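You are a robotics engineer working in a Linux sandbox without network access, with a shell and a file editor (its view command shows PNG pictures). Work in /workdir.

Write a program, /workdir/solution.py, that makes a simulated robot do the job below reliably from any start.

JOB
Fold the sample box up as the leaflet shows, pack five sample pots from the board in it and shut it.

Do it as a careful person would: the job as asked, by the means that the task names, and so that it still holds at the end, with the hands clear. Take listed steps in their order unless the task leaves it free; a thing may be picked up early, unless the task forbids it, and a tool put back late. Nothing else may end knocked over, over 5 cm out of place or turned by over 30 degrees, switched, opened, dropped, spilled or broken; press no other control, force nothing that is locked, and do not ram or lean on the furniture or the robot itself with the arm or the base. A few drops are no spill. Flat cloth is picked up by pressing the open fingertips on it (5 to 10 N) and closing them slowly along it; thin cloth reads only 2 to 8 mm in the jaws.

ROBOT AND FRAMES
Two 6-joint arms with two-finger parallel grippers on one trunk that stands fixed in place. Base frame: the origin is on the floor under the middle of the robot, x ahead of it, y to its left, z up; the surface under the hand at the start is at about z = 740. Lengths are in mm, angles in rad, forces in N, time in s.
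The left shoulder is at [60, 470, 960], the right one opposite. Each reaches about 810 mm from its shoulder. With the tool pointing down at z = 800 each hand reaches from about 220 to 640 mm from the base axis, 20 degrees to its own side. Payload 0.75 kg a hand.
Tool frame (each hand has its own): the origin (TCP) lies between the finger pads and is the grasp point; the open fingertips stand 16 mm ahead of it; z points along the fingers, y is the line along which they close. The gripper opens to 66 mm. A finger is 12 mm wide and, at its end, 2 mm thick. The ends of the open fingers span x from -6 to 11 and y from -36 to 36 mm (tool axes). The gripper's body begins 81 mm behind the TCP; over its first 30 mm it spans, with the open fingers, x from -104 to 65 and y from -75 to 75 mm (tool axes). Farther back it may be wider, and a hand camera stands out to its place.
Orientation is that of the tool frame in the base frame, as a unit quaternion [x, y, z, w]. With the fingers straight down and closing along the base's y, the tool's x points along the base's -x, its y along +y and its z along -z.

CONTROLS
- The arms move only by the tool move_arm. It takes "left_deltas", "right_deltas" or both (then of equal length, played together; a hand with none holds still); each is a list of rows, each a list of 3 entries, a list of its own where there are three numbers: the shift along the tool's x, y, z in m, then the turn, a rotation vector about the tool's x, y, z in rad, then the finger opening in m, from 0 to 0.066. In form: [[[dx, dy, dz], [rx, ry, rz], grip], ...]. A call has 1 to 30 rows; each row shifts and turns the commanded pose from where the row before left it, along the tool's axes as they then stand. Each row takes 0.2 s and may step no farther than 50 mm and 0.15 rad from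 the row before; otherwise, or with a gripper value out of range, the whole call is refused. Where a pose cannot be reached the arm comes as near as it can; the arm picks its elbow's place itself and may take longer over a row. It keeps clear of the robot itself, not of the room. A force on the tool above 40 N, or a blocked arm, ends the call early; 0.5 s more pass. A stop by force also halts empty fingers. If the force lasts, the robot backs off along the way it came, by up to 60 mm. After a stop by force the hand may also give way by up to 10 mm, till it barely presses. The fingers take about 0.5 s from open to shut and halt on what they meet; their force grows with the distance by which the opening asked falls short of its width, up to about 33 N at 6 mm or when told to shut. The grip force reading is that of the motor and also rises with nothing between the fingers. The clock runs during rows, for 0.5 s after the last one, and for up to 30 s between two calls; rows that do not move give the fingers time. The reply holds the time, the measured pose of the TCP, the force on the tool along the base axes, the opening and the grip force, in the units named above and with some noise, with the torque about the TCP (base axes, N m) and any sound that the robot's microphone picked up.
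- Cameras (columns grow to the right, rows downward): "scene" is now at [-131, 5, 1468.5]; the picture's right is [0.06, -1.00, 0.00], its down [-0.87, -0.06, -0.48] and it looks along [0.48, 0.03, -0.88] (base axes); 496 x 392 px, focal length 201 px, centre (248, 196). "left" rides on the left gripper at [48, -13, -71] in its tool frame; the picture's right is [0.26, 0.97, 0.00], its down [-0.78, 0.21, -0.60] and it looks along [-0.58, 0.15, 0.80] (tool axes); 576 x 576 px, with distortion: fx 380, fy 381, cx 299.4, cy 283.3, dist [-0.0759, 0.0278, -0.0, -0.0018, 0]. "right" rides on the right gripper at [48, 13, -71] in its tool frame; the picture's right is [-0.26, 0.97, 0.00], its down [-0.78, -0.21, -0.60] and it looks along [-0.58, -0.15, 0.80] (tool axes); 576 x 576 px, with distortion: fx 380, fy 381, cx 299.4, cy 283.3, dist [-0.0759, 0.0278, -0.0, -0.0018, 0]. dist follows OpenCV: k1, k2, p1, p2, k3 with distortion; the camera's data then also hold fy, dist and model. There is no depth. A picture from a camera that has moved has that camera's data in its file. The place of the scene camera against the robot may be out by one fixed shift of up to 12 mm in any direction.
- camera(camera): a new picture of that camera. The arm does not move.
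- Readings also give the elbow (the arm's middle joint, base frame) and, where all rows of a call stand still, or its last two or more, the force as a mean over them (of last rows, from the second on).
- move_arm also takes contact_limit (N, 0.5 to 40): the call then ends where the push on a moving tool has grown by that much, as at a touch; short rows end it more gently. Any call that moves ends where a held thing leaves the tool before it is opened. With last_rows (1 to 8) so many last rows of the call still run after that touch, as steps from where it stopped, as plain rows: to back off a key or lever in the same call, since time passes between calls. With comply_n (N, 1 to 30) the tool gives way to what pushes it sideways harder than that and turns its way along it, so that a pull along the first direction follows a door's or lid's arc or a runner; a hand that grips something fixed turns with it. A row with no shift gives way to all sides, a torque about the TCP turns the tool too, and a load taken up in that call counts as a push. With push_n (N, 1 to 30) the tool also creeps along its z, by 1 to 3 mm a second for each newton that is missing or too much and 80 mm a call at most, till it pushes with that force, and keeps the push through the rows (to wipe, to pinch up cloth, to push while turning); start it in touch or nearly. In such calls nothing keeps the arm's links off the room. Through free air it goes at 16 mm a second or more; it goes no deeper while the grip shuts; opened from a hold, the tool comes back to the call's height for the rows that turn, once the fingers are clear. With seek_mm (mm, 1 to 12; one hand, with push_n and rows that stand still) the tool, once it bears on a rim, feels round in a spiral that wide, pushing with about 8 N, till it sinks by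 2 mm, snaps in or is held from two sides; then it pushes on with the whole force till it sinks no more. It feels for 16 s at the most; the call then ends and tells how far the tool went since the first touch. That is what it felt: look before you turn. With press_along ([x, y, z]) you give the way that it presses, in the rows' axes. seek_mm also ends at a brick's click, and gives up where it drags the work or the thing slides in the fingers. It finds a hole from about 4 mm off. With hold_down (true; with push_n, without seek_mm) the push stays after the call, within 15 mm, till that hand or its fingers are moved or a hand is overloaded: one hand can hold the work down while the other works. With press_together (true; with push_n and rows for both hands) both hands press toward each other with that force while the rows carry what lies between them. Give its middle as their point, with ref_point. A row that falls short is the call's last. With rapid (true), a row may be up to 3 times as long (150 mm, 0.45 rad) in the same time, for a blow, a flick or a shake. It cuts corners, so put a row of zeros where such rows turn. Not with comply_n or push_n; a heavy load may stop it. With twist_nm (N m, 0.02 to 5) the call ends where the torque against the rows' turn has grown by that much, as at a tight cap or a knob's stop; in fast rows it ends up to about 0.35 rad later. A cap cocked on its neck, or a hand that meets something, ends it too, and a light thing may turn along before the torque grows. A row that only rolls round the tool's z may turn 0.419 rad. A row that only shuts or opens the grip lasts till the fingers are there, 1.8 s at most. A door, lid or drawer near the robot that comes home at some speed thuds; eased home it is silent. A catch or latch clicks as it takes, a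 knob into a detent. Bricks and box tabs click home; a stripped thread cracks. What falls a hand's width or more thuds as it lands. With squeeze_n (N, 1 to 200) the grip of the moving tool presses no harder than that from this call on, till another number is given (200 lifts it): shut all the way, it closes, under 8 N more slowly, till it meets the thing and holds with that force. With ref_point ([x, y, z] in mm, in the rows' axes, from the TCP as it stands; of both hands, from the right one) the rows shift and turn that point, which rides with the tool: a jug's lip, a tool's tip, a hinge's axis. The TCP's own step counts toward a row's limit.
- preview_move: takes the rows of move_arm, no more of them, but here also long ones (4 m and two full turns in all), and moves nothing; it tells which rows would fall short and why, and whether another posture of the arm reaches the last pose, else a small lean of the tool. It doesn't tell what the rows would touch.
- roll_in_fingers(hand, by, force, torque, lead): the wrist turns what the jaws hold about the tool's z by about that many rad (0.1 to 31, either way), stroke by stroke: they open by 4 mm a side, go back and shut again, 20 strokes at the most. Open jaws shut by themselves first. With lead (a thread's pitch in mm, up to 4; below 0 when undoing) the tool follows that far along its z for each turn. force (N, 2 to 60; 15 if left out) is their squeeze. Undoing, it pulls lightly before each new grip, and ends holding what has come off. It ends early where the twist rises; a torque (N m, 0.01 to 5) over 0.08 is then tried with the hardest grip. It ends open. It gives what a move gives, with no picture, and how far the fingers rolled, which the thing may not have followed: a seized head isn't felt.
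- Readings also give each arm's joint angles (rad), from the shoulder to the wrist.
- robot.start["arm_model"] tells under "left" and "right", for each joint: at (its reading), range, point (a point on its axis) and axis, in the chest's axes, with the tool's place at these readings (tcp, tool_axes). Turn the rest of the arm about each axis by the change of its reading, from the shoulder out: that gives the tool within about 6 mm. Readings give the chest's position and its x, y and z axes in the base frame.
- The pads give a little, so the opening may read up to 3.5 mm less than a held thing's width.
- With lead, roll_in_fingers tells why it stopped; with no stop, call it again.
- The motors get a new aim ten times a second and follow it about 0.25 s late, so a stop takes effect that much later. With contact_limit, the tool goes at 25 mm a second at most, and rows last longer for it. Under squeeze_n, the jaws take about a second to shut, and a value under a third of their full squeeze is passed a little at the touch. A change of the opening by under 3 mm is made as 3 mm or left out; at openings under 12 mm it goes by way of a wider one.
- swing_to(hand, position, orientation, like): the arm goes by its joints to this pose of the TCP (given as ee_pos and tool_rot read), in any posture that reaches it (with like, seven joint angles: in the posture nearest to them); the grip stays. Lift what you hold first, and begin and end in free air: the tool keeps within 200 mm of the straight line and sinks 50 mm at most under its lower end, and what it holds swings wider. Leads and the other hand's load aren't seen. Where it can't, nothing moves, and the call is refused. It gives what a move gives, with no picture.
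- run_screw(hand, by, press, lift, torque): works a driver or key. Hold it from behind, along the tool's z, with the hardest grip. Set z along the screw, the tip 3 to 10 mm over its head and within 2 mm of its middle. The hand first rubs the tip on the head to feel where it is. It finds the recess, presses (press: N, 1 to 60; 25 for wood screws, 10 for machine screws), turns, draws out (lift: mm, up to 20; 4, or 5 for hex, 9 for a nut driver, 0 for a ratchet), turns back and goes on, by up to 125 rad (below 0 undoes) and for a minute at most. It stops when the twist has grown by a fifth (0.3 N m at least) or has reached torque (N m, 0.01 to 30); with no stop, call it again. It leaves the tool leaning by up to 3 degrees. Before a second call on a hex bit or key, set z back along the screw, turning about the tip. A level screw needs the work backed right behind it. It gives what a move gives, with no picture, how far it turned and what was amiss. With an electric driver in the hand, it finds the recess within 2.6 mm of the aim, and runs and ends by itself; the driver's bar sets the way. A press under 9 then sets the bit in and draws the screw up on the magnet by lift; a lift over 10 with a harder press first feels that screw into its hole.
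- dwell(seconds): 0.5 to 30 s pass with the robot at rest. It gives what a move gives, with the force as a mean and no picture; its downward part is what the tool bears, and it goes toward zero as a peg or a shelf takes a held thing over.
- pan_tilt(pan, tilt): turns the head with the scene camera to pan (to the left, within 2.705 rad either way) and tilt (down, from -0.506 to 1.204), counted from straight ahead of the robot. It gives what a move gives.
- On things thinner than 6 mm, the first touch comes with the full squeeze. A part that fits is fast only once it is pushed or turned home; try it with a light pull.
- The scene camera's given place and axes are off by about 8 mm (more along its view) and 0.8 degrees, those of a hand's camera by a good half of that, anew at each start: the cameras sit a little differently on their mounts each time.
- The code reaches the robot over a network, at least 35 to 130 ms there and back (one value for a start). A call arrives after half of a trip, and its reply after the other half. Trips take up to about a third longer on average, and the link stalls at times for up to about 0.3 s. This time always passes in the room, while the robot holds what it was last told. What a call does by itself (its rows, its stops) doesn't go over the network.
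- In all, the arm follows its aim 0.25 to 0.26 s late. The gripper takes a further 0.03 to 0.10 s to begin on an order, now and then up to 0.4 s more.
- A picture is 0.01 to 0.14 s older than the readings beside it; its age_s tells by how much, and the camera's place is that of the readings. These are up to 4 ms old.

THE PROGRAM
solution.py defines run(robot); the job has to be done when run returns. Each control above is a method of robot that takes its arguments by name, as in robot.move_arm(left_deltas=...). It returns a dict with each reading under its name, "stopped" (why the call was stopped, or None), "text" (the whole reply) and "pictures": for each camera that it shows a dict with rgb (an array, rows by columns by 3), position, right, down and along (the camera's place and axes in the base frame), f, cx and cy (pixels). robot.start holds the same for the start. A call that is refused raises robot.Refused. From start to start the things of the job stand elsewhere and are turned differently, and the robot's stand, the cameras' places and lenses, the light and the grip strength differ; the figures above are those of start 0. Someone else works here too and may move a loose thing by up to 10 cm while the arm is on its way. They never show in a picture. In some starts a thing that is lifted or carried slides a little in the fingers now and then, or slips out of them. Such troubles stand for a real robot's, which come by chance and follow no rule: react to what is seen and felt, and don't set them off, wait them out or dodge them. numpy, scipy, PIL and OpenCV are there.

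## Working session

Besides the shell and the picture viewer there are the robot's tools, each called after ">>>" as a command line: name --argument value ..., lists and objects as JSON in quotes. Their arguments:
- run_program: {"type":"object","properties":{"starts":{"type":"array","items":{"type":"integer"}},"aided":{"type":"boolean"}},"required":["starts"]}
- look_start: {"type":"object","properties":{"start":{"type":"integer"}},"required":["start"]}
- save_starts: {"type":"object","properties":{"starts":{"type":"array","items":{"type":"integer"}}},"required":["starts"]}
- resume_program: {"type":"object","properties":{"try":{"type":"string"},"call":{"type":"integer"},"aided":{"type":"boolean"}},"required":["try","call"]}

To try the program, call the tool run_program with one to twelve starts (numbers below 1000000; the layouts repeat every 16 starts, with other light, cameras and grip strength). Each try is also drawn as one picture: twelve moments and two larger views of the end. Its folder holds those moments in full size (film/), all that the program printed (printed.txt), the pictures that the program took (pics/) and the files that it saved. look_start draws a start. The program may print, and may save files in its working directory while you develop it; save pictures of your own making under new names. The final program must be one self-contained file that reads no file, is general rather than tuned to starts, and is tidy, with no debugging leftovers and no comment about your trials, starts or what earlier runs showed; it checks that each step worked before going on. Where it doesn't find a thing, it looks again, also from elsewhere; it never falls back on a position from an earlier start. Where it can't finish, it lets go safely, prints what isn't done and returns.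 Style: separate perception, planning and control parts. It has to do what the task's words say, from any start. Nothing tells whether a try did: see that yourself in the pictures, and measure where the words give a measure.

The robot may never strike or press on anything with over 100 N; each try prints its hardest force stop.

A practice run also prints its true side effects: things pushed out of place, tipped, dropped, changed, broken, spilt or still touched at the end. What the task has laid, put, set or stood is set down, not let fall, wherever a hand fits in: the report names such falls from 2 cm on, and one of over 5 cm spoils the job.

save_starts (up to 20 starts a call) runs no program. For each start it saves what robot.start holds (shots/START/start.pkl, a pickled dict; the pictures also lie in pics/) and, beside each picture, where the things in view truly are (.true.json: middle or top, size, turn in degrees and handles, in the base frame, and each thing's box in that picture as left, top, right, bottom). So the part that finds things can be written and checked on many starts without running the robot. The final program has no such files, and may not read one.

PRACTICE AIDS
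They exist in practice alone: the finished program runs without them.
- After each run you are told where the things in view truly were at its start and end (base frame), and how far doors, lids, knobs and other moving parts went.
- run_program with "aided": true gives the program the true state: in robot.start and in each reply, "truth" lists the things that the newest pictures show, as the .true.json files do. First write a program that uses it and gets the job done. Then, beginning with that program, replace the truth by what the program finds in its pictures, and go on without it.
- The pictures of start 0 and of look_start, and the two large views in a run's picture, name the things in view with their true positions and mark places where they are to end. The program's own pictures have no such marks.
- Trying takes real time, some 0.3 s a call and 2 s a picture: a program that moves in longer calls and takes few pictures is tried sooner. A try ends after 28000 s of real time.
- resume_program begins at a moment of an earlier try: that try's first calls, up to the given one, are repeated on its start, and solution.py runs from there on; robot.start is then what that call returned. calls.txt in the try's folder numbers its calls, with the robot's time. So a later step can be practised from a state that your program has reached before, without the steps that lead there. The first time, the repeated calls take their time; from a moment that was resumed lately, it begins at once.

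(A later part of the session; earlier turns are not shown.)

```bash
cd /workdir && wc -l src/*.py && cat src/c_plan.py | sed -n 1,420p
```

```text
   498 src/a_base.py
   528 src/b_vision.py
   900 src/c_plan.py
   173 src/d_control.py
   629 src/e_job.py
  2728 total


# ======================================================================================================================
# Planning: room for the arms
# ======================================================================================================================

WRIST_REACH, BODY_MARGIN, HAND_MARGIN, FINGER_MARGIN, AMPLE = 597.0, 8.0, 14.0, 2.0, 20.0


def joint_room(joints):
    """For each posture, how far it is from the ends of the arm's range, in mm at the hand."""
    ends = np.minimum(joints - JOINT_RANGE[:, 0], JOINT_RANGE[:, 1] - joints).min(-1)
    upper = np.linalg.norm(UPPER_ARM)
    bend = joints[..., 2] - np.arctan2(UPPER_ARM[0], UPPER_ARM[2])
    stretch = np.sqrt(upper ** 2 + FOREARM ** 2 + 2 * upper * FOREARM * np.cos(bend))
    return np.minimum(200 * (ends - 0.09), WRIST_REACH - stretch)


def ball_room(balls, world, touching=(), leading=()):
    """For each posture, the mm that hand and forearm have to spare, but for panels that the fingers touch or lead along."""
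    clear = np.where(ON_FINGER, np.inf, balls[..., 2] - TABLE_Z - CARD)
    for solid in world.fixtures():
        clear = np.minimum(clear, solid.distance(balls))
    near = np.full_like(clear, np.inf)
    for name, solid in [*world.box.raised_solids().items(), *enumerate(world.contents())]:
        if name not in leading:
            near = np.minimum(near, np.where(ON_FINGER & (name in touching), np.inf, solid.distance(balls)))
    clear, near = clear - BALL_RADII, near - BALL_RADII
    return np.where(ON_FINGER, 3 * (np.minimum(clear, near) - FINGER_MARGIN),
                    np.minimum(clear - BODY_MARGIN, 3 * (near - 2 * FINGER_MARGIN))).min(-1)


def room_between(balls, others):
    """For each posture of one arm, the mm to spare from all the postures of the other."""
    centres, radii = others.reshape(-1, 3), np.tile(BALL_RADII, others[..., 0, 0].size)
    gaps = np.min([cKDTree(centres[radii == radius]).query(balls)[0] - radius for radius in np.unique(radii)], axis=0)
    return (gaps - BALL_RADII).min(-1) - HAND_MARGIN


def park_joints(hand):
    waist = 40.0 if hand == 'left' else 0.0
    return solve_arm(hand, SHOULDER[hand] + vectors(200 * cosd(waist), 200 * sind(waist), 80), hand_rot(waist + 90))


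def plan_travel(hand, start, goal, gap, world, others, laden=False):
    """Joint angles along a free way between two postures, lifting the arm as far as needed."""
    def spare(joints):
        arm = Arm(hand, joints)
        balls = arm.balls(gap)
        rooms = [ball_room(balls, world), room_between(balls, others)]
        if laden:
            solids = [TABLE, *world.fixtures(), *world.box.solids().values()]
            rooms += [solid.distance(arm.tcp + arm.rot @ PADS) - 1.5 * POT_RADIUS for solid in solids]
        return np.min(rooms, axis=0)

    def least_spare(postures):
        return spare(polyline(postures, 0.06)).min()

    def way_out(joints):
        options = joints + grid((-0.2, 0, 0.2), (0, -0.15, -0.3), (-0.3, 0, 0.3), [0], [0], [0])
        options = options[joint_room(options) >= min(joint_room(joints), 0)]
        return max(options, key=lambda option: (min(least_spare([joints, option]), needed), spare(option[None])[0]))

    def lifting(first, last):
        lifts = sorted(itertools.product((0, 0.12, 0.25, 0.4, 0.6), repeat=2), key=sum)
        drawn_in = [np.r_[end[0], park_joints(hand)[1:3], end[3:]] for end in (first, last)]
        for middle, (one, other) in itertools.product(([], drawn_in), lifts):
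            yield [first, first - one * np.eye(6)[1], *middle, last - other * np.eye(6)[1], last]

    def routes():
        yield from lifting(start, goal)
        for route in lifting(way_out(start), way_out(goal)):
            yield [start, *route, goal]

    at_ends = spare(np.array([start, goal])).min()
    for needed in (min(6.0, at_ends - 1), min(0.0, at_ends - 3)):
        for route in routes():
            if least_spare(route) >= needed:
                return polyline(route, 0.17)[1:]
    raise Trouble(f'there is no free way for the {hand} arm')


def leaning(hand, points, lean, roll):
    """Fingers down, the wrist leaning toward the arm's shoulder."""
    x, y, _ = np.moveaxis(SHOULDER[hand] - points, -1, 0)
    return hand_rot(np.degrees(np.arctan2(y, x)), lean) @ turn(2, roll)


def plan_view(hand, seat, points, distance, world, others, near, taken=()):
    """A posture in which the hand's camera sees most of these points, from another side than in the views already taken."""
    target = points.mean(0)
    lean, roll, factor = grid(np.arange(-30, 46, 7.5), np.arange(-180, 180, 15.0), [0.8, 1.0, 1.25]).T
    rots = leaning(hand, target, lean, roll)
    along = rots @ seat.rot[:, 2]
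    tcps = target - along * (distance * factor)[:, None] - rots @ seat.origin
    joints = solve_arm(hand, tcps, rots)
    rays = unit((points - tcps[:, None]) @ rots - seat.origin)
    fingers = hand_balls(FULL_GAP)[BALL_SIDES != 0] - seat.origin
    hidden = ((fingers ** 2).sum(-1) - (rays @ fingers.T) ** 2 < (HAND_BALLS[BALL_SIDES != 0, 3] + 3) ** 2).any(-1)
    seen = ~hidden & (np.abs(rays @ seat.rot[:, :2]).max(-1) < 0.7 * rays @ seat.rot[:, 2])
    merit = (80 * seen.mean(-1) - 60 * np.hypot(along[:, 0], along[:, 1]) ** 2 - 50 * np.abs(factor - 1)
             - 4 * np.abs(joints - near).max(-1))
    for view in taken:
        merit += 25 * np.minimum(np.linalg.norm(rots[:, :, 0] - view.carrier().rot[:, 0], axis=-1), 1.4)
    reachable = np.flatnonzero(joint_room(joints) > 5)
    balls = Arm(hand, joints[reachable]).balls(FULL_GAP)
    free = reachable[(ball_room(balls, world) > 12) & (room_between(balls, others) > 10)
                     & (balls[..., 2].min(-1) > TABLE_Z + 70)]
    return joints[free[np.argmax(merit[free])]] if len(free) else None


# ======================================================================================================================
# Planning: the strokes of each step, in the frame of the box
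# ======================================================================================================================

@dataclass(eq=False)
class Way:
    """One way to do a step: named strokes, the panels that the fingers touch, and the panel angles passed through."""
    strokes: dict
    touching: tuple = ()
    stages: tuple = ({},)
    held_on: tuple = ()
    cost: float = 0.0
    frame: Frame = field(default_factory=lambda: Frame.flat(0, 0, 0))
    leading: tuple = ()
    partners: tuple = ()

    def __post_init__(self):
        self.outline = sum((s[np.unique(np.linspace(0, len(s) - 1, 4).astype(int))] for s in self.strokes.values()),
                           next(iter(self.strokes.values()))[0]).placed(self.frame)


@dataclass
class Plan:
    """A way and the hand that takes it; for the other hand, a pose that holds the box down or a plan of its own."""
    way: Way
    hand: str
    merit: float
    hold: Stroke = None
    partner: 'Plan' = None


def on_flap(radius, angle, inward=0.0):
    """In the frame of a crease, a point of its flap."""
    return vectors(-radius * cosd(angle) + inward * sind(angle), 0, CARD / 2 + radius * sind(angle) + inward * cosd(angle))


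def level_tilt(gap, clear=0.0):
    """The tilt at which one finger stands on the card and the other is so far off the table."""
    return -np.degrees(np.arcsin((CARD - clear) / gap))


def seating(flip, lean, beyond=6.0):
    """One finger comes down on the table beyond a flap's edge, and the hand rocks onto the other, behind the crease."""
    outer = vectors(BEHIND - FULL_GAP, 0, 0)
    rots = hand_rot(0, level_tilt(FULL_GAP) + np.array([-SEAT_ROCK, 0, SEAT_ROCK, SEAT_ROCK]), lean, flip)
    above = np.r_[vectors(-beyond, 0, [75, 45, 22, 12, 7]), ramp([-beyond, 0, 7], 7 * Z, 4)]
    return {'descend': Stroke.of_tip(outer + above, rots[0], FULL_GAP, -flip),
            'outer seat': Stroke.of_tip(outer, rots[0], FULL_GAP, -flip),
            'inner seat': Stroke.of_tip(vectors(BEHIND, 0, CARD), rots[1:], FULL_GAP, flip, force=-SEAT_PUSH * Z)}


def pumping(length, flip, lean, lifts):
    """The outer finger takes the flap by its edge, and the hand rocks on the inner one to lift it.

    The flap keeps a part of each lift, so that the next one, from the next of these angles, takes it higher."""
    strokes = {}
    for number, start in enumerate(lifts):
        anchors = vectors((4 if number else BEHIND) - np.interp(RISES, [4, 22], [0, 2]), 0, CARD)
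        to_edge = on_flap(length, start + RISES, -CARD / 2) - anchors
        slopes, width = np.degrees(np.arctan2(to_edge[:, 2], -to_edge[:, 0])), np.linalg.norm(to_edge, axis=1)
        tilts = slopes - slopes[0] + level_tilt(width[0], TIP_CLEAR + start / 15)
        gaps = width * cosd(slopes - tilts)
        closing = np.r_[FULL_GAP, ramp(FULL_GAP, gaps[0], 5), [gaps[0]] * 3]
        opening = np.minimum(gaps[-1] + 3 + 5 * np.arange(9), FULL_GAP)
        strokes[f'pinch {number}'] = Stroke.of_tip(
            anchors[0], hand_rot(0, level_tilt(closing, TIP_CLEAR + (start + closing - gaps[0]) / 15), lean, flip), closing, flip,
            np.where(closing > gaps[0], closing, gaps[0] - OVERCLOSE), (3, 0, -15.5))
        rock = Stroke.of_tip(anchors, hand_rot(0, tilts, lean, flip), gaps, flip, gaps[0] - OVERCLOSE / 2, (3, 0, -19))
        ease = Stroke.of_tip(anchors[-1], hand_rot(0, np.linspace(tilts[-1], 2, 9), lean, flip), opening, flip)
        strokes.update({f'rock {number}': rock, f'ease {number}': (rock[[-1, -1]] + ease).pushing(LIGHT_PUSH)})
    return strokes


def firming(hand, crease):
    """The force to add through a rock: an arm that lifts an edge toward itself tends to lose its footing."""
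    away = np.clip(0.15 + 3 * unit(crease.into(SHOULDER[hand]))[0], 0, 1)
    return away * vectors(5, 0, np.interp(RISES, [22, 36], [-6, 0])) @ crease.rot.T


def forking(length, flip, lean):
    """From the end of the prising, one finger goes under the lifted flap, the other comes down on it, and they shut."""
    tilt, gap, depth = -30.0, 34.0, 20.0
    upward, across = vectors(sind(tilt), 0, cosd(tilt)), vectors(cosd(tilt), 0, -sind(tilt))
    beside = on_flap(length, 19, -CARD / 2) - 3 * across
    under = beside - upward * (beside[2] - 3) / upward[2]
    share, rot = np.linspace(0, 1, 9)[1:], hand_rot(0, tilt, lean, flip)
    fork = Stroke.of_tip(np.linspace(vectors(4 - FULL_GAP, 0, 9), under, 9)[1:],
                         hand_rot(0, 4 + (tilt - 4) * share, lean, flip), FULL_GAP + (gap - FULL_GAP) * share ** 2, -flip)
    inner = on_flap(length - depth, np.array([28, 28, 39, 50, 60, 60, 60]), CARD / 2)
    meet = Stroke.of_tip(np.linspace(under + across * gap, inner[0], 6)[1:-1], rot, np.linspace(gap, 14, 6)[1:-1], flip)
    shut = Stroke.of_tip(inner, rot, [14, 14, 10, 6, CARD, CARD, CARD], flip, [14, 14, 10, 6, 0, 0, 0])
    return {'fork': fork, 'shut': meet + shut}, length - depth


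def swinging(radius, start, end, flip, lean, gap=0.0):
    angles = ramp(start, end, 6)
    return Stroke.of_tip(on_flap(radius, angles), hand_rot(0, angles - 90, lean, flip), gap)


def creasing(start, behind, points, overclose, flip, lean):
    """With a standing flap between the fingers, one goes down behind it and the other presses it over by these points."""
    anchor, push = vectors(behind, 0, CARD), -18 * Z
    over = Stroke.of_tip(anchor + 10 * Z, hand_rot(0, 3, lean, flip), FULL_GAP, flip)
    to_flap = np.r_[vectors([-64], 0, [3]), points - anchor]
    gaps = np.linalg.norm(to_flap, axis=1)
    crease = Stroke.of_tip(anchor, hand_rot(0, np.degrees(np.arctan2(to_flap[:, 2], -to_flap[:, 0])), lean, flip), gaps, flip,
                           gaps - overclose, push)
    part = Stroke.of_tip(np.linspace(start, anchor + 10 * Z, 7)[1:], hand_rot(0, np.linspace(-15, 3, 7)[1:], lean, flip),
                         np.minimum(np.linspace(0, 80, 7)[1:], FULL_GAP), flip)
    return {'part': part, 'anchor': over.shifted(-10 * Z), 'crease': crease,
            'leave': replace(crease, grip=gaps + 4)[np.r_[-1, len(gaps) - 1:0:-2]].pushing(LIGHT_PUSH) + over + over.onward(70 * Z, 20)}


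SEAT_ROCK, SEAT_PUSH, SEAT_LEVER, TIP_CLEAR, BEHIND = 2.2, 12.0, 56.0, 0.4, 7.0
PUMP, OVERCLOSE, SWING, EAR_PEAK, LIGHT_PUSH = 43.0, 11.0, 128.0, 147.0, -10 * Z
FLAP_PEAKS = {'left side': 158.0, 'right side': 158.0, 'left lid wing': 172.0,
              'right lid wing': 172.0, 'lid flap': 116.0}
FLAP_LIFTS, RISES = (0, 17), np.r_[np.linspace(0, 2.1, 5), 3, 4.5, ramp(4.5, PUMP, 3.5)]
LEANS = (0, -12, 12, -24, 24)


def rest_angle(peak):
    """Where a crease springs back to."""
    return 0.65 * (peak - 11)


@functools.cache
def flap_ways(name):
    """Ways to fold a flap while its parent lies flat."""
    panel, peak, ways = PANELS[name], FLAP_PEAKS[name], []
    angles, swing = ramp(70, peak, 8), min(peak, SWING)
    points = np.r_[vectors([-14], 0, [17]), on_flap(np.linspace(24, 30, len(angles)), angles, -CARD / 2)]
    for along, flip, lean in itertools.product((0, -22, 22), (1, -1), LEANS):
        fork, radius = forking(panel.length, flip, lean)
        strokes = {**seating(flip, lean), **pumping(panel.length, flip, lean, FLAP_LIFTS), **fork,
                   'fold': swinging(radius, 60, swing, flip, lean), 'return': swinging(radius, swing, rest_angle(swing), flip, lean)}
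        if peak > swing:
            strokes.update(creasing(on_flap(radius, rest_angle(swing)), 46, points, 0, flip, lean))
        else:
            opened = strokes['return'][[-1] * 3].opened(34)
            strokes['leave'] = opened + opened.onward(-60 * opened.rot[0, :, 2], 20)
        ways.append(Way(strokes, (name,), ({name: 60}, {name: swing}), (), abs(along) / 8 + lean ** 2 / 45,
                        panel.frame @ Frame.flat(0, along, 0)))
    return tuple(ways)


@functools.cache
def ear_ways(name):
    """One finger stands inside the ear, and the other comes round it from outside and takes the ear along.

    The first sweep keeps the finger flat on the ear, so that it cannot push the side wall over and jam the ear."""
    ear, side = PANELS[name], PANELS[PANELS[name].parent]
    outward, onward = -side.frame.rot[:, 0], -ear.frame.rot[:, 0]
    corner, push = vectors(side.crease[0], ear.crease[1], CARD), -16 * Z

    def beside_ear(radius, angle, clear):
        radius, angle, clear = (np.reshape(value, (-1, 1)) for value in (radius, angle, clear))
        return (corner + radius * (cosd(angle) * onward - sind(angle) * outward)
                + clear * (sind(angle) * onward + cosd(angle) * outward))

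    def sweeping(radius, start, end, least, flip):
        angles = np.r_[[start] * 3, ramp(start, end, 7)]
        anchor = beside_ear(radius, end, -CARD / 2)[0]
        outer = beside_ear(np.maximum(radius * cosd(end - angles), least), angles, np.r_[28, 20, 13, np.linspace(7, 0, len(angles) - 3)])
        x, y, _ = (anchor - outer).T
        gaps = np.minimum(np.hypot(x, y), FULL_GAP)
        return Stroke.of_tip(anchor, hand_rot(np.degrees(np.arctan2(y, x)), np.interp(gaps, [5, 40], [0, 4]), 0, flip), gaps, flip)

    ways = []
    for flip in (1, -1):
        sweeps = [sweeping(*sweep, flip) for sweep in EAR_SWEEPS]
        strokes = {'descend': sweeps[0][[0] * 3].shifted(vectors(0, 0, [75, 45, 15]))}
        for number, (sweep, onward_sweep) in enumerate(zip(sweeps, sweeps[1:] + [None])):
            back = sweep[[-1, -1, -2, -3, -4, -5, -6, -8, -10, 1, 0, 0]].pushing(LIGHT_PUSH)
            if onward_sweep:
                above = Stroke.of_tip(np.linspace(sweep.tip[0], onward_sweep.tip[0], 5) + 10 * Z, Slerp([0, 4], Rotation.from_matrix(
                    [sweep.rot[0], onward_sweep.rot[0]]))(range(5)).as_matrix(), FULL_GAP, flip)
            else:
                above = back.onward(70 * Z, 18).pushing(0)
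            strokes.update({f'anchor {number}': sweep[0], f'return {number}': back + above,
                            f'sweep {number}': (sweep + sweep[[-1] * 2].shut()).pushing(push)})
        ways.append(Way(strokes, (name, ear.parent), tuple({name: angle} for angle in (0, 60, EAR_PEAK))))
    return tuple(ways)


EAR_SWEEPS = ((47, 0, 56, 26), (40, 26, 110, 30), (50, 58, EAR_PEAK, 30))
FRONT = ('front wall', 'wall top', 'inner wall', 'left front ear', 'right front ear')
SIDES = ('left side', 'right side')
LID = ('back wall', 'lid', 'left lid wing', 'right lid wing', 'lid flap')
ROLLED, TWIST_TILT = dict.fromkeys(FRONT + SIDES, 90.0), -52.0


def raising(flip, lean):
    """The edge of the inner wall is bent up a little; the outer finger goes under it and lifts the front wall by it.

    The finger keeps to a circle that holds the three panels taut."""
    def outer(points, tilts=-45):
        return Stroke.of_tip(points, hand_rot(0, tilts, lean, flip), FULL_GAP, -flip)

    bending = {**seating(flip, lean), **pumping(PANELS['wall top'].length + PANELS['inner wall'].length, flip, lean, FLAP_LIFTS[:1])}
    under = (outer(np.linspace((-109, 0, 6), (-111, 0, 5), 8), np.linspace(-4, -45, 8))
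             + outer(polyline([(-105, 0, 5), (-99, 0, 5.5), (-87, 0, 9)], 6.5)))
    slopes, sink = ramp(1, 86, 5), outer(on_flap(88, ramp(86, 27, 9)))
    return {**{name: stroke.shifted(-PANELS['front wall'].length * X) for name, stroke in bending.items()},
            'stand': under + outer(on_flap(np.interp(slopes, [15, 86], [87, 90]), slopes)), 'sink': sink,
            'enter': sink[[-1] * 4].shifted(np.outer([-70, -45, -20, 0], sink.rot[-1, :, 2]))}


def twisting(flip, lean):
    """The fingers hold inner wall and wall top flat between them, so that only the crease at their tips can give."""
    wall, tilt = TWIST_TILT + 90, TWIST_TILT
    hinge, rot = on_flap(PANELS['front wall'].length, wall), hand_rot(0, tilt, lean, flip)
    gaps, tilts = np.r_[ramp(44, 6, 7), 3, 3, 3], ramp(tilt, tilt + 90, 6)
    insert = Stroke.of_tip(on_flap(ramp(86, PANELS['front wall'].length, 8), wall), rot, 44)
    twist = Stroke.of_tip(hinge, hand_rot(0, tilts, lean, flip), CARD, 0, 0)
    shares = np.linspace(0, 1, 9)[1:]
    part = Stroke.of_tip(on_flap(49 - 4 * shares, wall, -CARD / 2 - 6 * shares), hand_rot(0, tilt + 50 * (1 - shares), lean, flip),
                         np.minimum(130 * shares, FULL_GAP), -flip)
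    return {'clamp': insert + Stroke.of_tip(hinge, rot, gaps, 0, gaps * (gaps > CARD)), 'twist': twist,
            'part': twist[np.flatnonzero(tilts > tilt + 46)[::-1]] + part}


def rolling(flip, lean):
    """The outer finger backs the front wall, the inner one takes the inner wall down, and both squeeze it home."""
    walls = ramp(TWIST_TILT + 85, 90, 7)
    rear = Stroke.of_tip(on_flap(45.5, walls, -CARD / 2), hand_rot(0, TWIST_TILT, lean, flip), FULL_GAP, -flip,
                         force=np.outer(walls / 90, 3 * X))

    def outside(heights, tilts, gaps, grips, inward, down):
        return Stroke.of_tip(vectors(-CARD / 2, 0, heights), hand_rot(0, tilts, lean, flip), gaps, -flip, grips,
                             vectors(inward, 0, np.negative(down)))

    gaps, tilts, heights, down = polyline([(FULL_GAP, TWIST_TILT, 47, 0), (22, -45, 47, 0), (22, -25, 46, 8), (23, -3, 45, 10),
                                           (35, -3, 38, 5), (36, 2, 28, 5), (36, 2, 9, 3)], 4).T
    closing = np.r_[ramp(36, 10, 2), 10, 10, 10]
    opened = outside(12, [4, 2, 0], 34, 34, 0, 0)
    return {'rear': rear, 'roll': outside(heights, tilts, gaps, gaps, 3, down),
            'squeeze': outside(9, np.interp(closing, [10, 26], [-1, 2]), closing, np.minimum(closing, 2 * closing - 26), 3, 3),
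            'shear': outside(9, np.r_[ramp(-2, 7, 1.5), 7, 7], 10, 0, 3, 6),
            'regrip': outside(9, [6, 3, 0, -3, -3, -3, -3, -3], [14] * 4 + [10] * 4, [14] * 4 + [0] * 4, 0, 0),
            'leave': opened + opened.onward(70 * Z, 20)}


@functools.cache
def front_ways():
    """Ways to raise the front wall and to roll it over the ears. A leaning hand has less room between the ears."""
    ways = []
    for side, flip, lean in itertools.product((0, -1, 1), (1, -1), LEANS[:3]):
        along = side * (8 if lean else 17)
        strokes = {**raising(flip, lean), **twisting(flip, lean), **rolling(flip, lean)}
        ways.append(Way(strokes, FRONT, ({}, {'front wall': 45}, {'front wall': 75}, ROLLED), ('rear of base',), abs(along) / 8 + abs(lean) / 3,
                        PANELS['front wall'].frame @ Frame.flat(0, along, 0), FRONT))
    return tuple(ways)


@functools.cache
def wall_ways(name, angle=80.0):
    """Ways to take hold of a side wall that stands at about this angle, and to leave it upright."""
    ways = []
    for along, flip, lean in itertools.product((0, -30, 30), (1, -1), (0, -20, 20, -34, 34)):
        descend = Stroke.of_tip(on_flap(30, angle) + vectors(0, 0, [60, 35, 15, 0]), hand_rot(0, angle - 90, lean, flip), 40)
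        upright = swinging(30, angle, 90 if angle == 90 else 97, flip, lean)
        opened = upright[[-1] * 3].opened(34)
        strokes = {'descend': descend, 'hold': descend[[-1] * 4].opened(0),
                   'leave': upright + upright[[-1] * 3] + opened + opened.onward(60 * Z, 20)}
        ways.append(Way(strokes, (name,), cost=abs(along) / 8 + abs(lean) / 3, frame=PANELS[name].frame @ Frame.flat(0, along, 0)))
    return tuple(ways)


@functools.cache
def drag_ways():
    """Ways to drag the flat blank with a fingertip."""
    ways = []
    for heading, y in itertools.product(range(0, 360, 45), (30, 60)):
        descend = Stroke.of_tip(vectors(0, y, CARD + np.array([170, 120, 70, 40, 20, 10])), hand_rot(heading))
        ways.append(Way({'descend': descend, 'hold': descend[-1].shifted(-10 * Z), 'leave': descend[:1:-1]}))
    return tuple(ways)


def grip_ways(box):
    """Sets of ways to move the box: one for each side wall that stands, or else the ways to drag it."""
    angle = 90.0 if box.angles['front wall'] > 50 else 80.0
    return [wall_ways(name, angle) for name in SIDES if box.angles[name] > 50] or [drag_ways()]


def on_lid(wall, lid):
    """The frame that takes points of the flat lid to where they are at these angles of back wall and lid."""
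    return PANELS['back wall'].folded(wall) @ PANELS['lid'].folded(lid)


@functools.cache
def back_ways(wall, lid):
    """Ways to raise the back wall from these angles by a wing of the lid, which swivels between the fingertips.

    The base tips up less readily when it is held down on its floor than on the top of the front wall."""
    ways, walls = [], np.r_[wall, ramp(wall, max(BACK_PEAK - lid, wall + 8), 4)]
    stages = [{'back wall': min(angle, 90), 'lid': lid + max(angle - 90, 0)} for angle in walls]
    for (held_on, cost), side, flip, leans in itertools.product(((('middle of base',), 0), (FRONT[:3], 14)), (1, -1), (1, -1),
                                                                ((0, 38), (20, 44), (-20, 38))):
        pivots = np.array([on_lid(*stage.values()).out([side * PANELS['lid'].outline[0, 0], 210, 30]) for stage in stages])
        rise = Stroke.of_pads(pivots, hand_rot(180, 0, np.interp(walls + lid, [0, BACK_PEAK], leans), flip))
        sink = rise[::-1][:int((walls > walls[-1] / 2).sum())]
        opened = sink[[-1] * 3].opened(34)
        strokes = {'descend': rise[[0] * 4].opened(40).shifted(np.outer([-70, -45, -20, 0], rise.rot[0, :, 2])),
                   'hold': rise[[0] * 4], 'rise': rise[1:], 'sink': sink,
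                   'leave': opened + opened.onward(-60 * opened.rot[0, :, 2], 20)}
        ways.append(Way(strokes, (), (stages[0], stages[len(stages) // 2], stages[-1]), held_on, cost + abs(leans[0]) / 10, leading=LID))
    return tuple(ways)
```

```bash
cd /workdir && sed -n 420,900p src/c_plan.py
```

```text
def lid_top(slope, along):
    """A point on the outside of the lid, so far from its hinge, while the back wall stands."""
    return vectors(0, 74 - along * cosd(slope) + CARD / 2 * sind(slope), 50.7 + along * sind(slope) + CARD / 2 * cosd(slope))


@functools.cache
def tuck_ways():
    """Ways for the hand in front: it keeps the box from sliding, then takes the lid by its edge and tucks the flap in."""
    ways = []
    for (tilt, gap, inmost), flip, lean in itertools.product(((-25, 35, 104), (-15, 40, 97)), (1, -1), (0, -15, 15, -28, 28)):
        def fork(points, tilts=tilt):
            return Stroke.of_tip(points, hand_rot(90, tilts, lean, flip), gap, flip)

        edge = inmost + 26
        around = polyline([(0, -84, 38), (0, -102, 60), (0, -102, 150), (0, -24, 178)], 14)
        slopes = ramp(50, 25, 2.5)
        pressed = fork(lid_top(np.array([7, 5, 3.5, 2, 1, 0.5]), 128))
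        strokes = {'descend': fork(polyline([(0, -92, 110), (0, -86, 38), (0, -77, 36)], 15), -38),
                   'around': fork(around, np.interp(range(len(around)), [3, 9], [-38, tilt])),
                   'take': fork(np.r_[[(0, -16, 164)], lid_top(slopes, edge - (slopes - 25) / 5)]),
                   'push': fork(lid_top(np.linspace(25, 21, 9), np.linspace(edge, inmost, 9))),
                   'tuck': fork(lid_top(ramp(21, 11, 2), inmost + np.array([0, 0, 1, 2, 3]))),
                   'slip': fork(lid_top(np.linspace(11, 9, 6), np.linspace(inmost + 6, 128, 6))),
                   'press': pressed, 'leave': pressed.onward(20 * Z, 4) + pressed.shifted(20 * Z).onward(60 * Z, 20)}
        ways.append(Way(strokes, FRONT, ({'back wall': 90, 'lid': 65},), cost=abs(lean) / 5, leading=LID))
    return tuple(ways)


@functools.cache
def lid_ways(creased):
    """Ways for the hand behind: one finger sweeps back wall and lid over, and the other ends as a stop behind the wall.

    The wall has to stand before the wings come down on the ears. So the lid is bent from low down, and a lid that is
    creased already is not touched till the wall stands."""
    ways, walls, bent = [], ramp(40, 90, 5), (0, 33, 85)
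    if creased:
        points, tilts = polyline([(0, 150, 38), (0, 100, 38), (0, 75.5, 42), (0, 75.5, 55), bent], 5), 42
        gaps = np.clip((82 - points[:, 1]) / cosd(tilts), 8, FULL_GAP)
    else:
        rising = np.r_[vectors(0, [235, 225, 210], [100, 102, 105]), PANELS['back wall'].frame.out(on_flap(170, walls))]
        sliding, bending = ramp(rising[-1], (0, 75.5, 87), 14), ramp((0, 75.5, 87), bent, 5)
        points = np.r_[rising, sliding, bending]
        tilts = np.interp(range(len(points)), len(rising) - 1 + np.array([0, len(sliding)]), [20, 42])
        gaps = np.interp(range(len(points)), [0, len(rising) - 1], [20, FULL_GAP])
    behind = vectors(0, [79, 76, 74, 73.5], 40)
    _, across, up = (lid_top(28, 54) - behind).T
    for flip, lean in itertools.product((1, -1), (0, -15, 15, -28, 28)):
        sweep = Stroke.of_tip(points, hand_rot(90, tilts, lean, flip), gaps, -flip)
        stop = Stroke.of_tip(behind, hand_rot(90, np.degrees(np.arctan2(up, -across)), lean, flip), np.hypot(across, up), flip)
        strokes = {'descend': sweep[[0] * 5].shifted(vectors(0, 0, np.linspace(100, 0, 5))), 'sweep': sweep + stop,
                   'leave': stop.onward(12 * Y, 4) + stop.shifted(12 * Y).onward(70 * Z, 18)}
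        ways.append(Way(strokes, (), ({}, {'back wall': 90}, SHUT), cost=abs(lean) / 5, leading=LID, partners=tuck_ways()))
    return tuple(ways)


SHUT = dict.fromkeys(LID, 90.0)
LID_OPEN = [{'back wall': wall, 'lid': lid, 'lid flap': 62.0} for wall, lid in ((41.0, 2.0), (51.0, 24.0), (51.0, 48.0))]
BACK_PEAK, SOFT_LEVER = 96.0, 540.0
HOLD_SPOTS = {'rear of base': grid(np.arange(-48, 49, 12), [22, 35, 48], [CARD]),
              'middle of base': grid(np.arange(-60, 61, 15), [-22, -8, 6, 20], [CARD]),
              'wall top': grid([-80, -40, 0, 40, 80], [-70.5], [52.4])}
HOLD_LEANS, HOLD_ROLLS = (0, 15, 25, 30, 35, 40, 45), np.arange(-180, 180, 30)


def hold_spots(way):
    return np.concatenate([spots for name, spots in HOLD_SPOTS.items() if name in way.held_on])


def plan_hold(hand, world, way, others):
    """The best pose in which a hand can press the box on the table while the other hand takes its way, and its room."""
    spots = hold_spots(way)
    spot, lean, roll = grid(np.arange(len(spots)), HOLD_LEANS, HOLD_ROLLS).T
    spots = spots[spot.astype(int)]
    points = world.box.frame.out(spots)
    poses = Stroke.of_tip(points, leaning(hand, points, lean, roll))
    joints = solve_arm(hand, poses.tcp, poses.rot)
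    spare = np.minimum(joint_room(joints), AMPLE)
    cost = lean / 8 + np.linalg.norm(spots, axis=1) / 40 + np.abs(joints[:, 5])
    order, best, least = np.argsort(cost - spare), (None, -np.inf), -np.inf
    order = order[spare[order] >= 0]
    for left in np.split(order, np.arange(120, len(order), 120)):
        for stage in (*way.stages, None):
            left = left[(spare[left] >= 0) & (spare[left] - cost[left] > least)]
            if len(left):
                balls = Arm(hand, joints[left]).balls(0.0)
                room = room_between(balls, others) if stage is None else ball_room(balls, world.bent(stage), way.held_on)
                spare[left] = np.minimum(spare[left], room)
        for number in left[spare[left] >= 0]:
            if spare[number] - cost[number] > least:
                best, least = (poses[int(number)], spare[number]), spare[number] - cost[number] + 1
    return best


def rim_room(world, stages):
    """The mm that the moving panels have to spare from the other things while they pass through these stages."""
    rim = np.concatenate([world.box.bent(stage).rim(25, stage) for stage in stages])
    rim = rim[rim[:, 2] > TABLE_Z + 2 * CARD]
    return min(solid.distance(rim).min() for solid in world.fixtures()) - BODY_MARGIN if len(rim) else np.inf


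def bracing_room(hand, places):
    """What an arm is worth as a stop for the box at these places: it gives way most readily by turning at its base."""
    x, y = (SHOULDER[hand][:2] - places[..., :2]).T
    lever = x * cosd(places[..., 2]) + y * sind(places[..., 2])
    return np.maximum(AMPLE * (1 - (lever / SOFT_LEVER) ** 2), 1)


def partner_room(plan, world, others):
    """The mm that the hand with this plan has to spare, from the other arm as well."""
    if plan is None:
        return -np.inf
    path = plan.way.outline.placed(world.box.frame)
    balls = Arm(plan.hand, solve_arm(plan.hand, path.tcp, path.rot)).balls(path.gap)
    return min(plan.merit + plan.way.cost, room_between(balls, others).min() + HAND_MARGIN / 2,
               bracing_room(plan.hand, world.box.place))


def choose(ways, world, enough=np.inf, hands=HANDS):
    """The best plan that these ways offer where the box now is, or the first with enough room; None if there is none."""
    ranked, box_room = [], rim_room(world, ways[0].stages)
    for way, hand in itertools.product(ways, hands) if box_room >= 0 else ():
        path = way.outline.placed(world.box.frame)
        joints = solve_arm(hand, path.tcp, path.rot)
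        spare = min(joint_room(joints).min(), box_room, AMPLE, *-3 * TABLE.distance(path.tip[path.tip[:, 2] < TABLE_Z + 5]))
        if spare >= 0 and np.abs(np.diff(joints, axis=0)).max() < np.pi:
            ranked.append((spare - way.cost, spare, way, hand, joints))
    best, partners = None, {}
    for merit, spare, way, hand, joints in sorted(ranked, key=lambda entry: -entry[0]):
        if best and (best.merit >= merit or best.merit + best.way.cost >= enough):
            break
        balls, hold = Arm(hand, joints).balls(way.outline.gap), None
        spare = min(spare, *(ball_room(balls, world.bent(stage), way.touching, way.leading).min() for stage in way.stages))
        if way.held_on and spare >= 0:
            hold, hold_room = plan_hold(OTHER[hand], world, way, balls)
            spare = min(spare, hold_room)
        if way.partners and spare >= 0:
            if hand not in partners:
                partners[hand] = choose(way.partners, world, enough, [OTHER[hand]])
            spare = min(spare, partner_room(partners[hand], world, Arm(hand, joints[-5]).balls(FULL_GAP)))
        if spare >= 0 and (not best or spare - way.cost > best.merit):
            best = Plan(way, hand, spare - way.cost, hold, partners.get(hand))
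    return best


# ======================================================================================================================
# Planning: where the box has to stand for a step, and how it gets there
# ======================================================================================================================

MAP_CORNER, MAP_CELL, MAP_SIZE, MAP_HEIGHTS = np.array([-150.0, -700.0]), 5.0, np.array([250, 350]), (2, 40, 130)
YAW_TO_MM, PASSING_ROOM, GOOD_ROOM, HOLDER_REACH, FAR_AWAY = 3.0, 14.0, 8.0, 680.0, (5000, 0, 0)
REACH_RADII, REACH_YAWS = np.arange(100, 900, 20.0), np.arange(-180, 181, 7.5)


def thinned(points, spacing):
    """One low and one high point, at most, of each square of this size."""
    points = vectors(*points[:, :2].T, np.take(MAP_HEIGHTS, points[:, 2] > 20))
    return points[np.unique(np.round(points / spacing), axis=0, return_index=True)[1]]


def place_gaps(places, place):
    """How far each of the places is from one place, with turns counted as mm."""
    return np.hypot(np.linalg.norm(places[:, :2] - place[:2], axis=1), YAW_TO_MM * wrap(places[:, 2] - place[2]))


class Floor:
    """Where on the table the box has room and can be held, and the shortest ways to there.

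    It keeps to places that it can leave again once both side walls stand."""

    def __init__(self, world):
        cells = MAP_CORNER + MAP_CELL * grid(*map(np.arange, MAP_SIZE))
        layers = [np.min([solid.distance(vectors(*cells.T, TABLE_Z + height)) for solid in world.fixtures()], axis=0)
                  for height in MAP_HEIGHTS]
        self.map = np.array([layer - MAP_CELL * distance_transform_edt(layer < 0) for layer in np.reshape(layers, (-1, *MAP_SIZE))])
        may_turn = bool(grip_ways(world.box)[0][0].touching)
        walled = world.box.bent(ROLLED).rim(20, SIDES if may_turn else ())
        self.rim = thinned(world.box.frame.into(np.r_[world.box.rim(20), walled[world.box.frame.into(walled)[:, 1] < 74]]), 14)
        here, self.step = world.box.place, 15.0 if may_turn else 6.0
        axes = [now + self.step * np.arange(min(0, np.ceil((low - now) / self.step)), max(0, (high - now) // self.step) + 1)
                for now, (low, high) in zip(here, [(280, 660), (-150, 600)])]
        axes.append(here[2] + np.arange(0, 360 if may_turn else 1, self.step / YAW_TO_MM))
        self.places, self.shape = grid(*axes), list(map(len, axes))
        self.start = int(np.argmin(np.linalg.norm(self.places - here, axis=1)))
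        self.room, overhang = self.survey(self.rim, self.places)
        self.grip = np.max([self.grip_room(ways) for ways in grip_ways(world.box)], axis=0)
        self.toll = (1 + np.maximum(PASSING_ROOM - self.room, 0) / 2 + np.maximum(30 - self.room, 0) / 30 + overhang / 100
                     + np.maximum(GOOD_ROOM - self.grip, 0))
        self.explore()

    def grip_room(self, ways):
        """For each place, a guess at the room for a hand that holds the box in one of these ways."""
        body = ways[0].outline.tip[-1] * (1, 1, 0) + vectors(*grid((-60, 0, 60), (-45, 45)).T, MAP_HEIGHTS[2])
        return np.minimum(reach_at(ways, self.places), self.survey(body, self.places)[0] - 20)

    def work_room(self, box, way, places):
        """For each place, a guess at the room that the raised panels and the hand leave in a step."""
        rim = box.frame.into(np.concatenate([box.bent(stage).rim(25, stage) for stage in way.stages]))
        wrists = way.outline.tcp - 90 * way.outline.rot[..., 2]
        return np.minimum(self.survey(thinned(rim[rim[:, 2] > 20], 20), places)[0] - BODY_MARGIN,
                          self.survey(thinned(wrists, 30), places)[0] - 35)

    def survey(self, rim, places):
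        """For each place, the mm between points of the box and the other things, and how far they overhang the table."""
        rooms, overhangs = [], []
        for some in np.array_split(places, len(places) // 4000 + 1):
            points = rim[:, :2] @ np.swapaxes(turn(2, some[:, 2])[:, :2, :2], 1, 2) + some[:, None, :2]
            cells = np.clip(np.round((points - MAP_CORNER) / MAP_CELL).astype(int), 0, MAP_SIZE - 1)
            rooms.append(self.map[np.searchsorted(MAP_HEIGHTS, rim[:, 2]), cells[..., 0], cells[..., 1]].min(-1, initial=99))
            overhangs.append((np.abs(points - TABLE.frame.origin[:2]) - TABLE.half[:2]).max((1, 2), initial=0))
        return np.concatenate(rooms), np.concatenate(overhangs)

    def explore(self):
        """Finds the ways. Where the box has too little room now, it may go only where it gets more."""
        leeway = place_gaps(self.places, self.places[self.start]) / 25 - 3
        free = np.all([room >= np.minimum(room[self.start] + leeway, 2) for room in (self.room, self.grip)], axis=0)
        nodes = np.arange(len(free)).reshape(self.shape)
        pairs = [(nodes[1:], nodes[:-1], 1), (nodes[:, 1:], nodes[:, :-1], 1), (nodes[1:, 1:], nodes[:-1, :-1], 1.4),
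                 (nodes[1:, :-1], nodes[:-1, 1:], 1.4), (nodes, np.roll(nodes, 1, axis=2), 1)]
        one, other, length = (np.concatenate([np.broadcast_to(pair[i], pair[0].shape).ravel() for pair in pairs]) for i in range(3))
        kept, tolls = free[one] & free[other], self.step * length * (self.toll[one] + self.toll[other]) / 2
        links = coo_matrix((tolls[kept], (one[kept], other[kept])), (len(free),) * 2)
        self.lengths, self.before = dijkstra(links, directed=False, indices=self.start, return_predecessors=True)

    def shun(self, place):
        self.toll += 40 * np.exp(-(place_gaps(self.places, place) / 40) ** 2)
        self.explore()

    def path_to(self, node):
        """Places from where the box is to one of the places, in as few straight legs as cost no more than that way."""
        nodes = [node]
        while nodes[0] != self.start:
            nodes.insert(0, self.before[nodes[0]])
        corners, scale = self.places[nodes], np.array([1, 1, YAW_TO_MM])
        corners[:, 2] = np.unwrap(corners[:, 2], period=360)
        path, first, tolls = [corners[:1]], 0, self.toll.reshape(self.shape)
        while first < len(nodes) - 1:
            for last in range(len(nodes) - 1, first, -1):
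                leg = ramp(corners[first] * scale, corners[last] * scale, 12) / scale
                passed = map_coordinates(tolls, ((leg - self.places[0]) * scale / self.step).T, order=1, mode='grid-wrap')
                allowed = self.toll[nodes[first + 1:last + 1]]
                if passed.max() <= allowed.max() + 0.5 and (passed - 1).sum() <= (allowed - 1).sum() + 2:
                    break
            path.append(leg)
            first = last
        return np.concatenate(path)


@functools.cache
def reach_table(ways):
    """The room that an arm has in the best of these ways, by distance and yaw of the box as seen from its shoulder."""
    places = grid(SHOULDER['left'][0] + REACH_RADII, SHOULDER['left'][1:2], REACH_YAWS)
    rots, origins = turn(2, places[:, 2:]), vectors(places[:, :1], places[:, 1:2], TABLE_Z)
    best = np.full(len(places), -40.0)
    for way in sorted(ways, key=lambda way: way.cost):
        marks, chosen = np.c_[way.outline.tcp, 200 * way.outline.rot.reshape(-1, 9)], [0]
        for _ in range(6):
            chosen.append(np.argmax(cdist(marks, marks[chosen]).min(-1)))
        poses, open_ = way.outline[sorted(chosen)], best < AMPLE - way.cost
        joints = solve_arm('left', rotate(rots[open_], poses.tcp) + origins[open_], rots[open_] @ poses.rot)
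        spare = np.where(np.ptp(joints[..., 3:], axis=1).max(-1) < 3.6, joint_room(joints).min(-1), -40)
        best[open_] = np.maximum(best[open_], np.minimum(spare, 2 * AMPLE) - way.cost)
    return best.reshape(len(REACH_RADII), -1)


def reach_at(ways, places, hands=HANDS):
    """A quick guess at the merit of the best plan for each of many places of the box."""
    best = np.full(len(places), -np.inf)
    for hand in hands:
        x, y = (places[:, :2] - SHOULDER[hand][:2]).T
        at = [(np.hypot(x, y) - REACH_RADII[0]) / np.diff(REACH_RADII)[0],
              (wrap(places[:, 2] - np.degrees(np.arctan2(y, x))) - REACH_YAWS[0]) / np.diff(REACH_YAWS)[0]]
        merit = map_coordinates(reach_table(ways), at, order=1, mode='nearest')
        if ways[0].held_on:
            spots = hold_spots(ways[0])[:, :2] @ np.swapaxes(turn(2, places[:, 2])[:, :2, :2], 1, 2) + places[:, None, :2]
            merit = np.minimum(merit, HOLDER_REACH - np.linalg.norm(spots - SHOULDER[OTHER[hand]][:2], axis=-1).min(-1))
        if ways[0].partners:
            merit = np.min([merit, reach_at(ways[0].partners, places, [OTHER[hand]]), bracing_room(OTHER[hand], places)], axis=0)
        best = np.maximum(best, merit)
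    return best


def best_station(floor, world, agenda, tries=60):
    """The place of the floor from which most of the coming steps can be done. The agenda lists groups of steps in order."""
    def worth(merits):
        total, onward, merits = 0.0, True, iter(merits)
        for group in agenda:
            group = np.array([next(merits) for _ in group])
            total = total + onward * (np.clip(group / GOOD_ROOM, 0, 1) * (1 + np.clip(group, 0, AMPLE) / 100)).sum(0)
            onward = onward & (group >= GOOD_ROOM).all(0)
        return total

    steps, nodes = sum(agenda, []), np.flatnonzero(np.isfinite(floor.lengths))
    places = floor.places[nodes]
    tolls = floor.lengths[nodes] / 1500 + sum(np.maximum(1 - room[nodes] / PASSING_ROOM, 0) for room in (floor.room, floor.grip))
    guesses, stages = [], itertools.accumulate((step.result for step in steps), Box.bent, initial=world.box)
    for step, box in zip(steps, stages):
        guesses.append(np.minimum(reach_at(step.ways(box), places), floor.work_room(box, step.ways(box)[0], places)))
    guesses = np.array(guesses)
    hopes, best, best_worth = np.where(worth(guesses) > 0, worth(guesses) - tolls, -np.inf), None, -np.inf
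    for attempt in range(tries):
        at = np.argmax(hopes)
        if hopes[at] <= best_worth + attempt / tries:
            break
        merits, there = np.full(len(steps), -1.0), world.at(places[at])
        for number, step in enumerate(steps):
            hoped = np.r_[merits[:number], guesses[number:, at]]
            if worth(hoped) > worth(np.r_[merits[:number], -1, hoped[number + 1:]]):
                plan = choose(step.ways(there.box), there, AMPLE - 5)
                merits[number] = max(plan.merit, 0.5) if plan else -1
            there = there.bent(step.result)
        if worth(merits) > 0 and worth(merits) - tolls[at] > best_worth:
            best, best_worth = nodes[at], worth(merits) - tolls[at]
        gaps = place_gaps(places, places[at])
        hopes -= (hopes[at] - worth(merits) + tolls[at]) * np.exp(-(gaps / 70) ** 2)
        hopes[gaps < 25] = -np.inf
    return best


def plan_slide(world, path, spent=()):
    """The hold with which the box can be moved farthest along a path, and the part of the path that it allows."""
    best, rots = (1, np.inf, None), turn(2, path[:, 2])
    for way, hand in itertools.product(sum(grip_ways(world.box), ()), HANDS):
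        cost, held = way.cost + AMPLE * spent.count(way), way.strokes['hold'][-1].placed(way.frame)
        joints = solve_arm(hand, rotate(rots, held.tcp) + vectors(*path[:, :2].T, TABLE_Z), rots @ held.rot)
        spare = np.where(np.abs(np.diff(joints, axis=0, prepend=joints[:1])).max(-1) < 0.6, joint_room(joints), -1)
        if spare[:2].min() < 0 or not choose([way], world.at(path[0]), hands=[hand]):
            continue
        spare = np.minimum(spare, ball_room(Arm(hand, joints).balls(34.0), world.at(FAR_AWAY)))
        for count in range(np.argmax(np.r_[spare, -1] < 0), 1, -1):
            merit = min(spare[:count].min(), AMPLE) - cost
            if (count, merit) > best[:2] and choose([way], world.at(path[count - 1]), hands=[hand]):
                best = (count, merit, Plan(way, hand, merit))
    return best[2], path[:best[0]]


def plan_station(world, agenda, snags=()):
    """A path to the best place for the coming steps, along which the box can be held all the way; or None."""
    floor = Floor(world)
    for snag in snags:
        floor.shun(snag)
    for _ in range(5):
        node = best_station(floor, world, agenda)
        if node is None:
            break
        path = rest = floor.path_to(node)
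        while len(rest) > 1 and (count := len(plan_slide(world, rest)[1])) > 1:
            rest = rest[count - 1:]
        if len(rest) == 1:
            return path
        floor.shun(rest[:3][-1])
    return None


@dataclass
class Step:
    """A step of the job: the panels that it moves, the angles at which it leaves them, and the least that will do."""
    name: str
    kind: str
    panels: tuple
    result: dict
    least: dict

    def ways(self, box):
        for_panel = {'flap': flap_ways, 'ear': ear_ways, 'wall': wall_ways}
        if self.kind in for_panel:
            return for_panel[self.kind](self.panels[0])
        if self.kind == 'back':
            return back_ways(*(4 * round(box.angles[name] / 4) for name in self.panels))
        if self.kind == 'lid':
            return lid_ways(box.angles['back wall'] + box.angles['lid'] > 78)
        return {'front': front_ways, 'pots': pack_ways}[self.kind]()

    def doubts(self):
        """For each panel that has to be looked for if the step goes wrong, the most that its angle can then be."""
        return {name: min(self.result[name] + 45, 112) for name in self.panels if self.kind != 'lid'}

    def guesses(self):
        """The shapes of the box to choose from if the step goes wrong. A lid that is not tucked in springs open."""
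        return (*LID_OPEN, SHUT) if self.kind == 'lid' else ({},)

    def holds(self, box):
        return all(box.angles[name] >= least for name, least in self.least.items())


def flap_step(name, angle):
    return Step(name, 'flap', (name,), {name: angle}, {name: angle - 15})


FOLDING = [[flap_step(name, 86.0) for name in SIDES],
           [Step(name, 'ear', (name,), {name: 85.0, PANELS[name].parent: 80.0}, {name: 76}) for name in PANELS if 'ear' in name],
           [Step(f'{name} upright', 'wall', (name,), {name: 85.0}, {name: 78}) for name in SIDES],
           [Step('front wall', 'front', ('front wall', 'inner wall'), ROLLED, dict.fromkeys(FRONT[:3], 78))],
           [flap_step('left lid wing', 100.0), flap_step('right lid wing', 100.0), flap_step('lid flap', 66.0)],
           [Step('back wall', 'back', ('back wall', 'lid'), {'back wall': 41.0, 'lid': 2.0}, {'back wall': 30})]]
PACKING = [[Step('pots', 'pots', (), {}, {})]]
CLOSING = [[Step('lid', 'lid', ('back wall', 'lid', 'lid flap'), SHUT, {'back wall': 80, 'lid': 80})]]


# ======================================================================================================================
# Planning: the pots
# ======================================================================================================================

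POT_SPOTS = np.array([(-52, 27), (52, 27), (0, 0), (-52, -27), (52, -27)], float)
GRIP_HEADINGS, GRIP_LEANS = np.arange(-180, 180, 15.0), np.array([0.0, -12, 12, -24, 24, -34, 34])
GRIP_HEIGHT, HOVER, NEAR, RELEASE_GAP = 18.0, 80.0, 26.0, 49.0


@dataclass
class Carry:
    """A hand, the feet of a pot before and after it is carried, and the poses of the hand as seen from each."""
    hand: str
    start: np.ndarray
    goal: np.ndarray
    pick: Stroke
    place: Stroke
    merit: float


def pot_grips(gap):
    headings, leans = grid(GRIP_HEADINGS, GRIP_LEANS).T
    return Stroke.of_pads(GRIP_HEIGHT * Z, hand_rot(headings, 0, leans), gap)


@functools.cache
def pack_ways():
    """Ways for one hand to come over the corner spots, which tell whether the box can be packed where it stands."""
    corners = vectors(*POT_SPOTS[POT_SPOTS.any(-1)].T, CARD + GRIP_HEIGHT + HOVER / 2)
    return tuple(Way({'over': Stroke.of_pads(corners, hand_rot(heading, 0, lean), RELEASE_GAP)}, cost=abs(lean) / 4)
                 for heading, lean in itertools.product(range(0, 360, 45), LEANS[:3]))


def rate_grips(hand, foot, gap, world):
    """The merit of each grip on a pot that stands here, by heading and lean."""
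    grips = pot_grips(gap).shifted(foot)
    joints = solve_arm(hand, grips.tcp + np.linspace(0, HOVER, 3)[:, None, None] * Z, grips.rot)
    spare = np.where(np.ptp(joints, axis=0).max(-1) < 1, joint_room(joints).min(0), -1)
    reached = spare >= 0
    if reached.any():
        spare[reached] = np.minimum(spare[reached], ball_room(Arm(hand, joints[:, reached]).balls(gap), world).min(0))
    merit = np.where(spare >= 0, np.minimum(spare, AMPLE) - np.abs(joints[0, :, 5]), -np.inf)
    return merit.reshape(len(GRIP_HEADINGS), -1) - np.abs(GRIP_LEANS) / 4


def plan_carry(hand, world, start, goal):
    """The pot keeps upright if the hand leans alike at both ends."""
    world = world.without(start)
    picks, places = rate_grips(hand, start, FULL_GAP, world), rate_grips(hand, goal, RELEASE_GAP, world)
    merits = np.minimum(picks.max(0), places.max(0))
    lean = int(np.argmax(merits))
    pick, place = (int(np.argmax(rated[:, lean])) * len(GRIP_LEANS) + lean for rated in (picks, places))
    return Carry(hand, start, goal, pot_grips(FULL_GAP)[pick], pot_grips(RELEASE_GAP)[place], merits[lean])


def plan_packing(world):
    """The next carry: of a pot into the box, or else to a free place where the arm nearer to the box can take it over."""
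    def distance(hand, point):
        return np.linalg.norm(point[:2] - SHOULDER[hand][:2])

    free = [world.box.frame.out([*spot, CARD]) for spot in POT_SPOTS
            if all(np.linalg.norm(spot - taken) > 2 * POT_RADIUS + 3 for taken in world.packed)]
    near, far = sorted(HANDS, key=lambda hand: distance(hand, world.box.frame.origin))
    pots, fallback = sorted(world.pots, key=lambda pot: distance(near, pot)), []
    for hand, pot in itertools.product((near, far), pots):
        for goal in sorted(free, key=lambda goal: -distance(OTHER[hand], goal)):
            fallback.append(plan_carry(hand, world, pot, goal))
            if fallback[-1].merit >= GOOD_ROOM:
                return fallback[-1]
    solids = [*world.things()[1:], *world.box.solids().values()]
    stops = [world.foot(x, y) for x, y in grid(np.arange(270, 600, 25.0), np.arange(-200, 250, 25.0))]
    stops = [stop for stop in stops if min(solid.distance(stop + 10 * Z) for solid in solids) > 2.6 * POT_RADIUS
             and np.ptp([world.foot(*stop[:2] + 1.3 * POT_RADIUS * way)[2] for way in grid((-1, 1), (-1, 1))]) == 0]
    for stop in sorted(stops, key=lambda stop: max(distance(hand, stop) for hand in HANDS))[:12] if pots else ():
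        onward = max((plan_carry(near, world, stop, goal).merit for goal in free), default=-np.inf)
        relay = plan_carry(far, world, pots[0], stop)
        fallback.append(replace(relay, merit=min(relay.merit, onward)))
        if fallback[-1].merit >= GOOD_ROOM:
            break
    best = max(fallback, key=lambda carry: carry.merit, default=None)
    return best if best and np.isfinite(best.merit) else None
```

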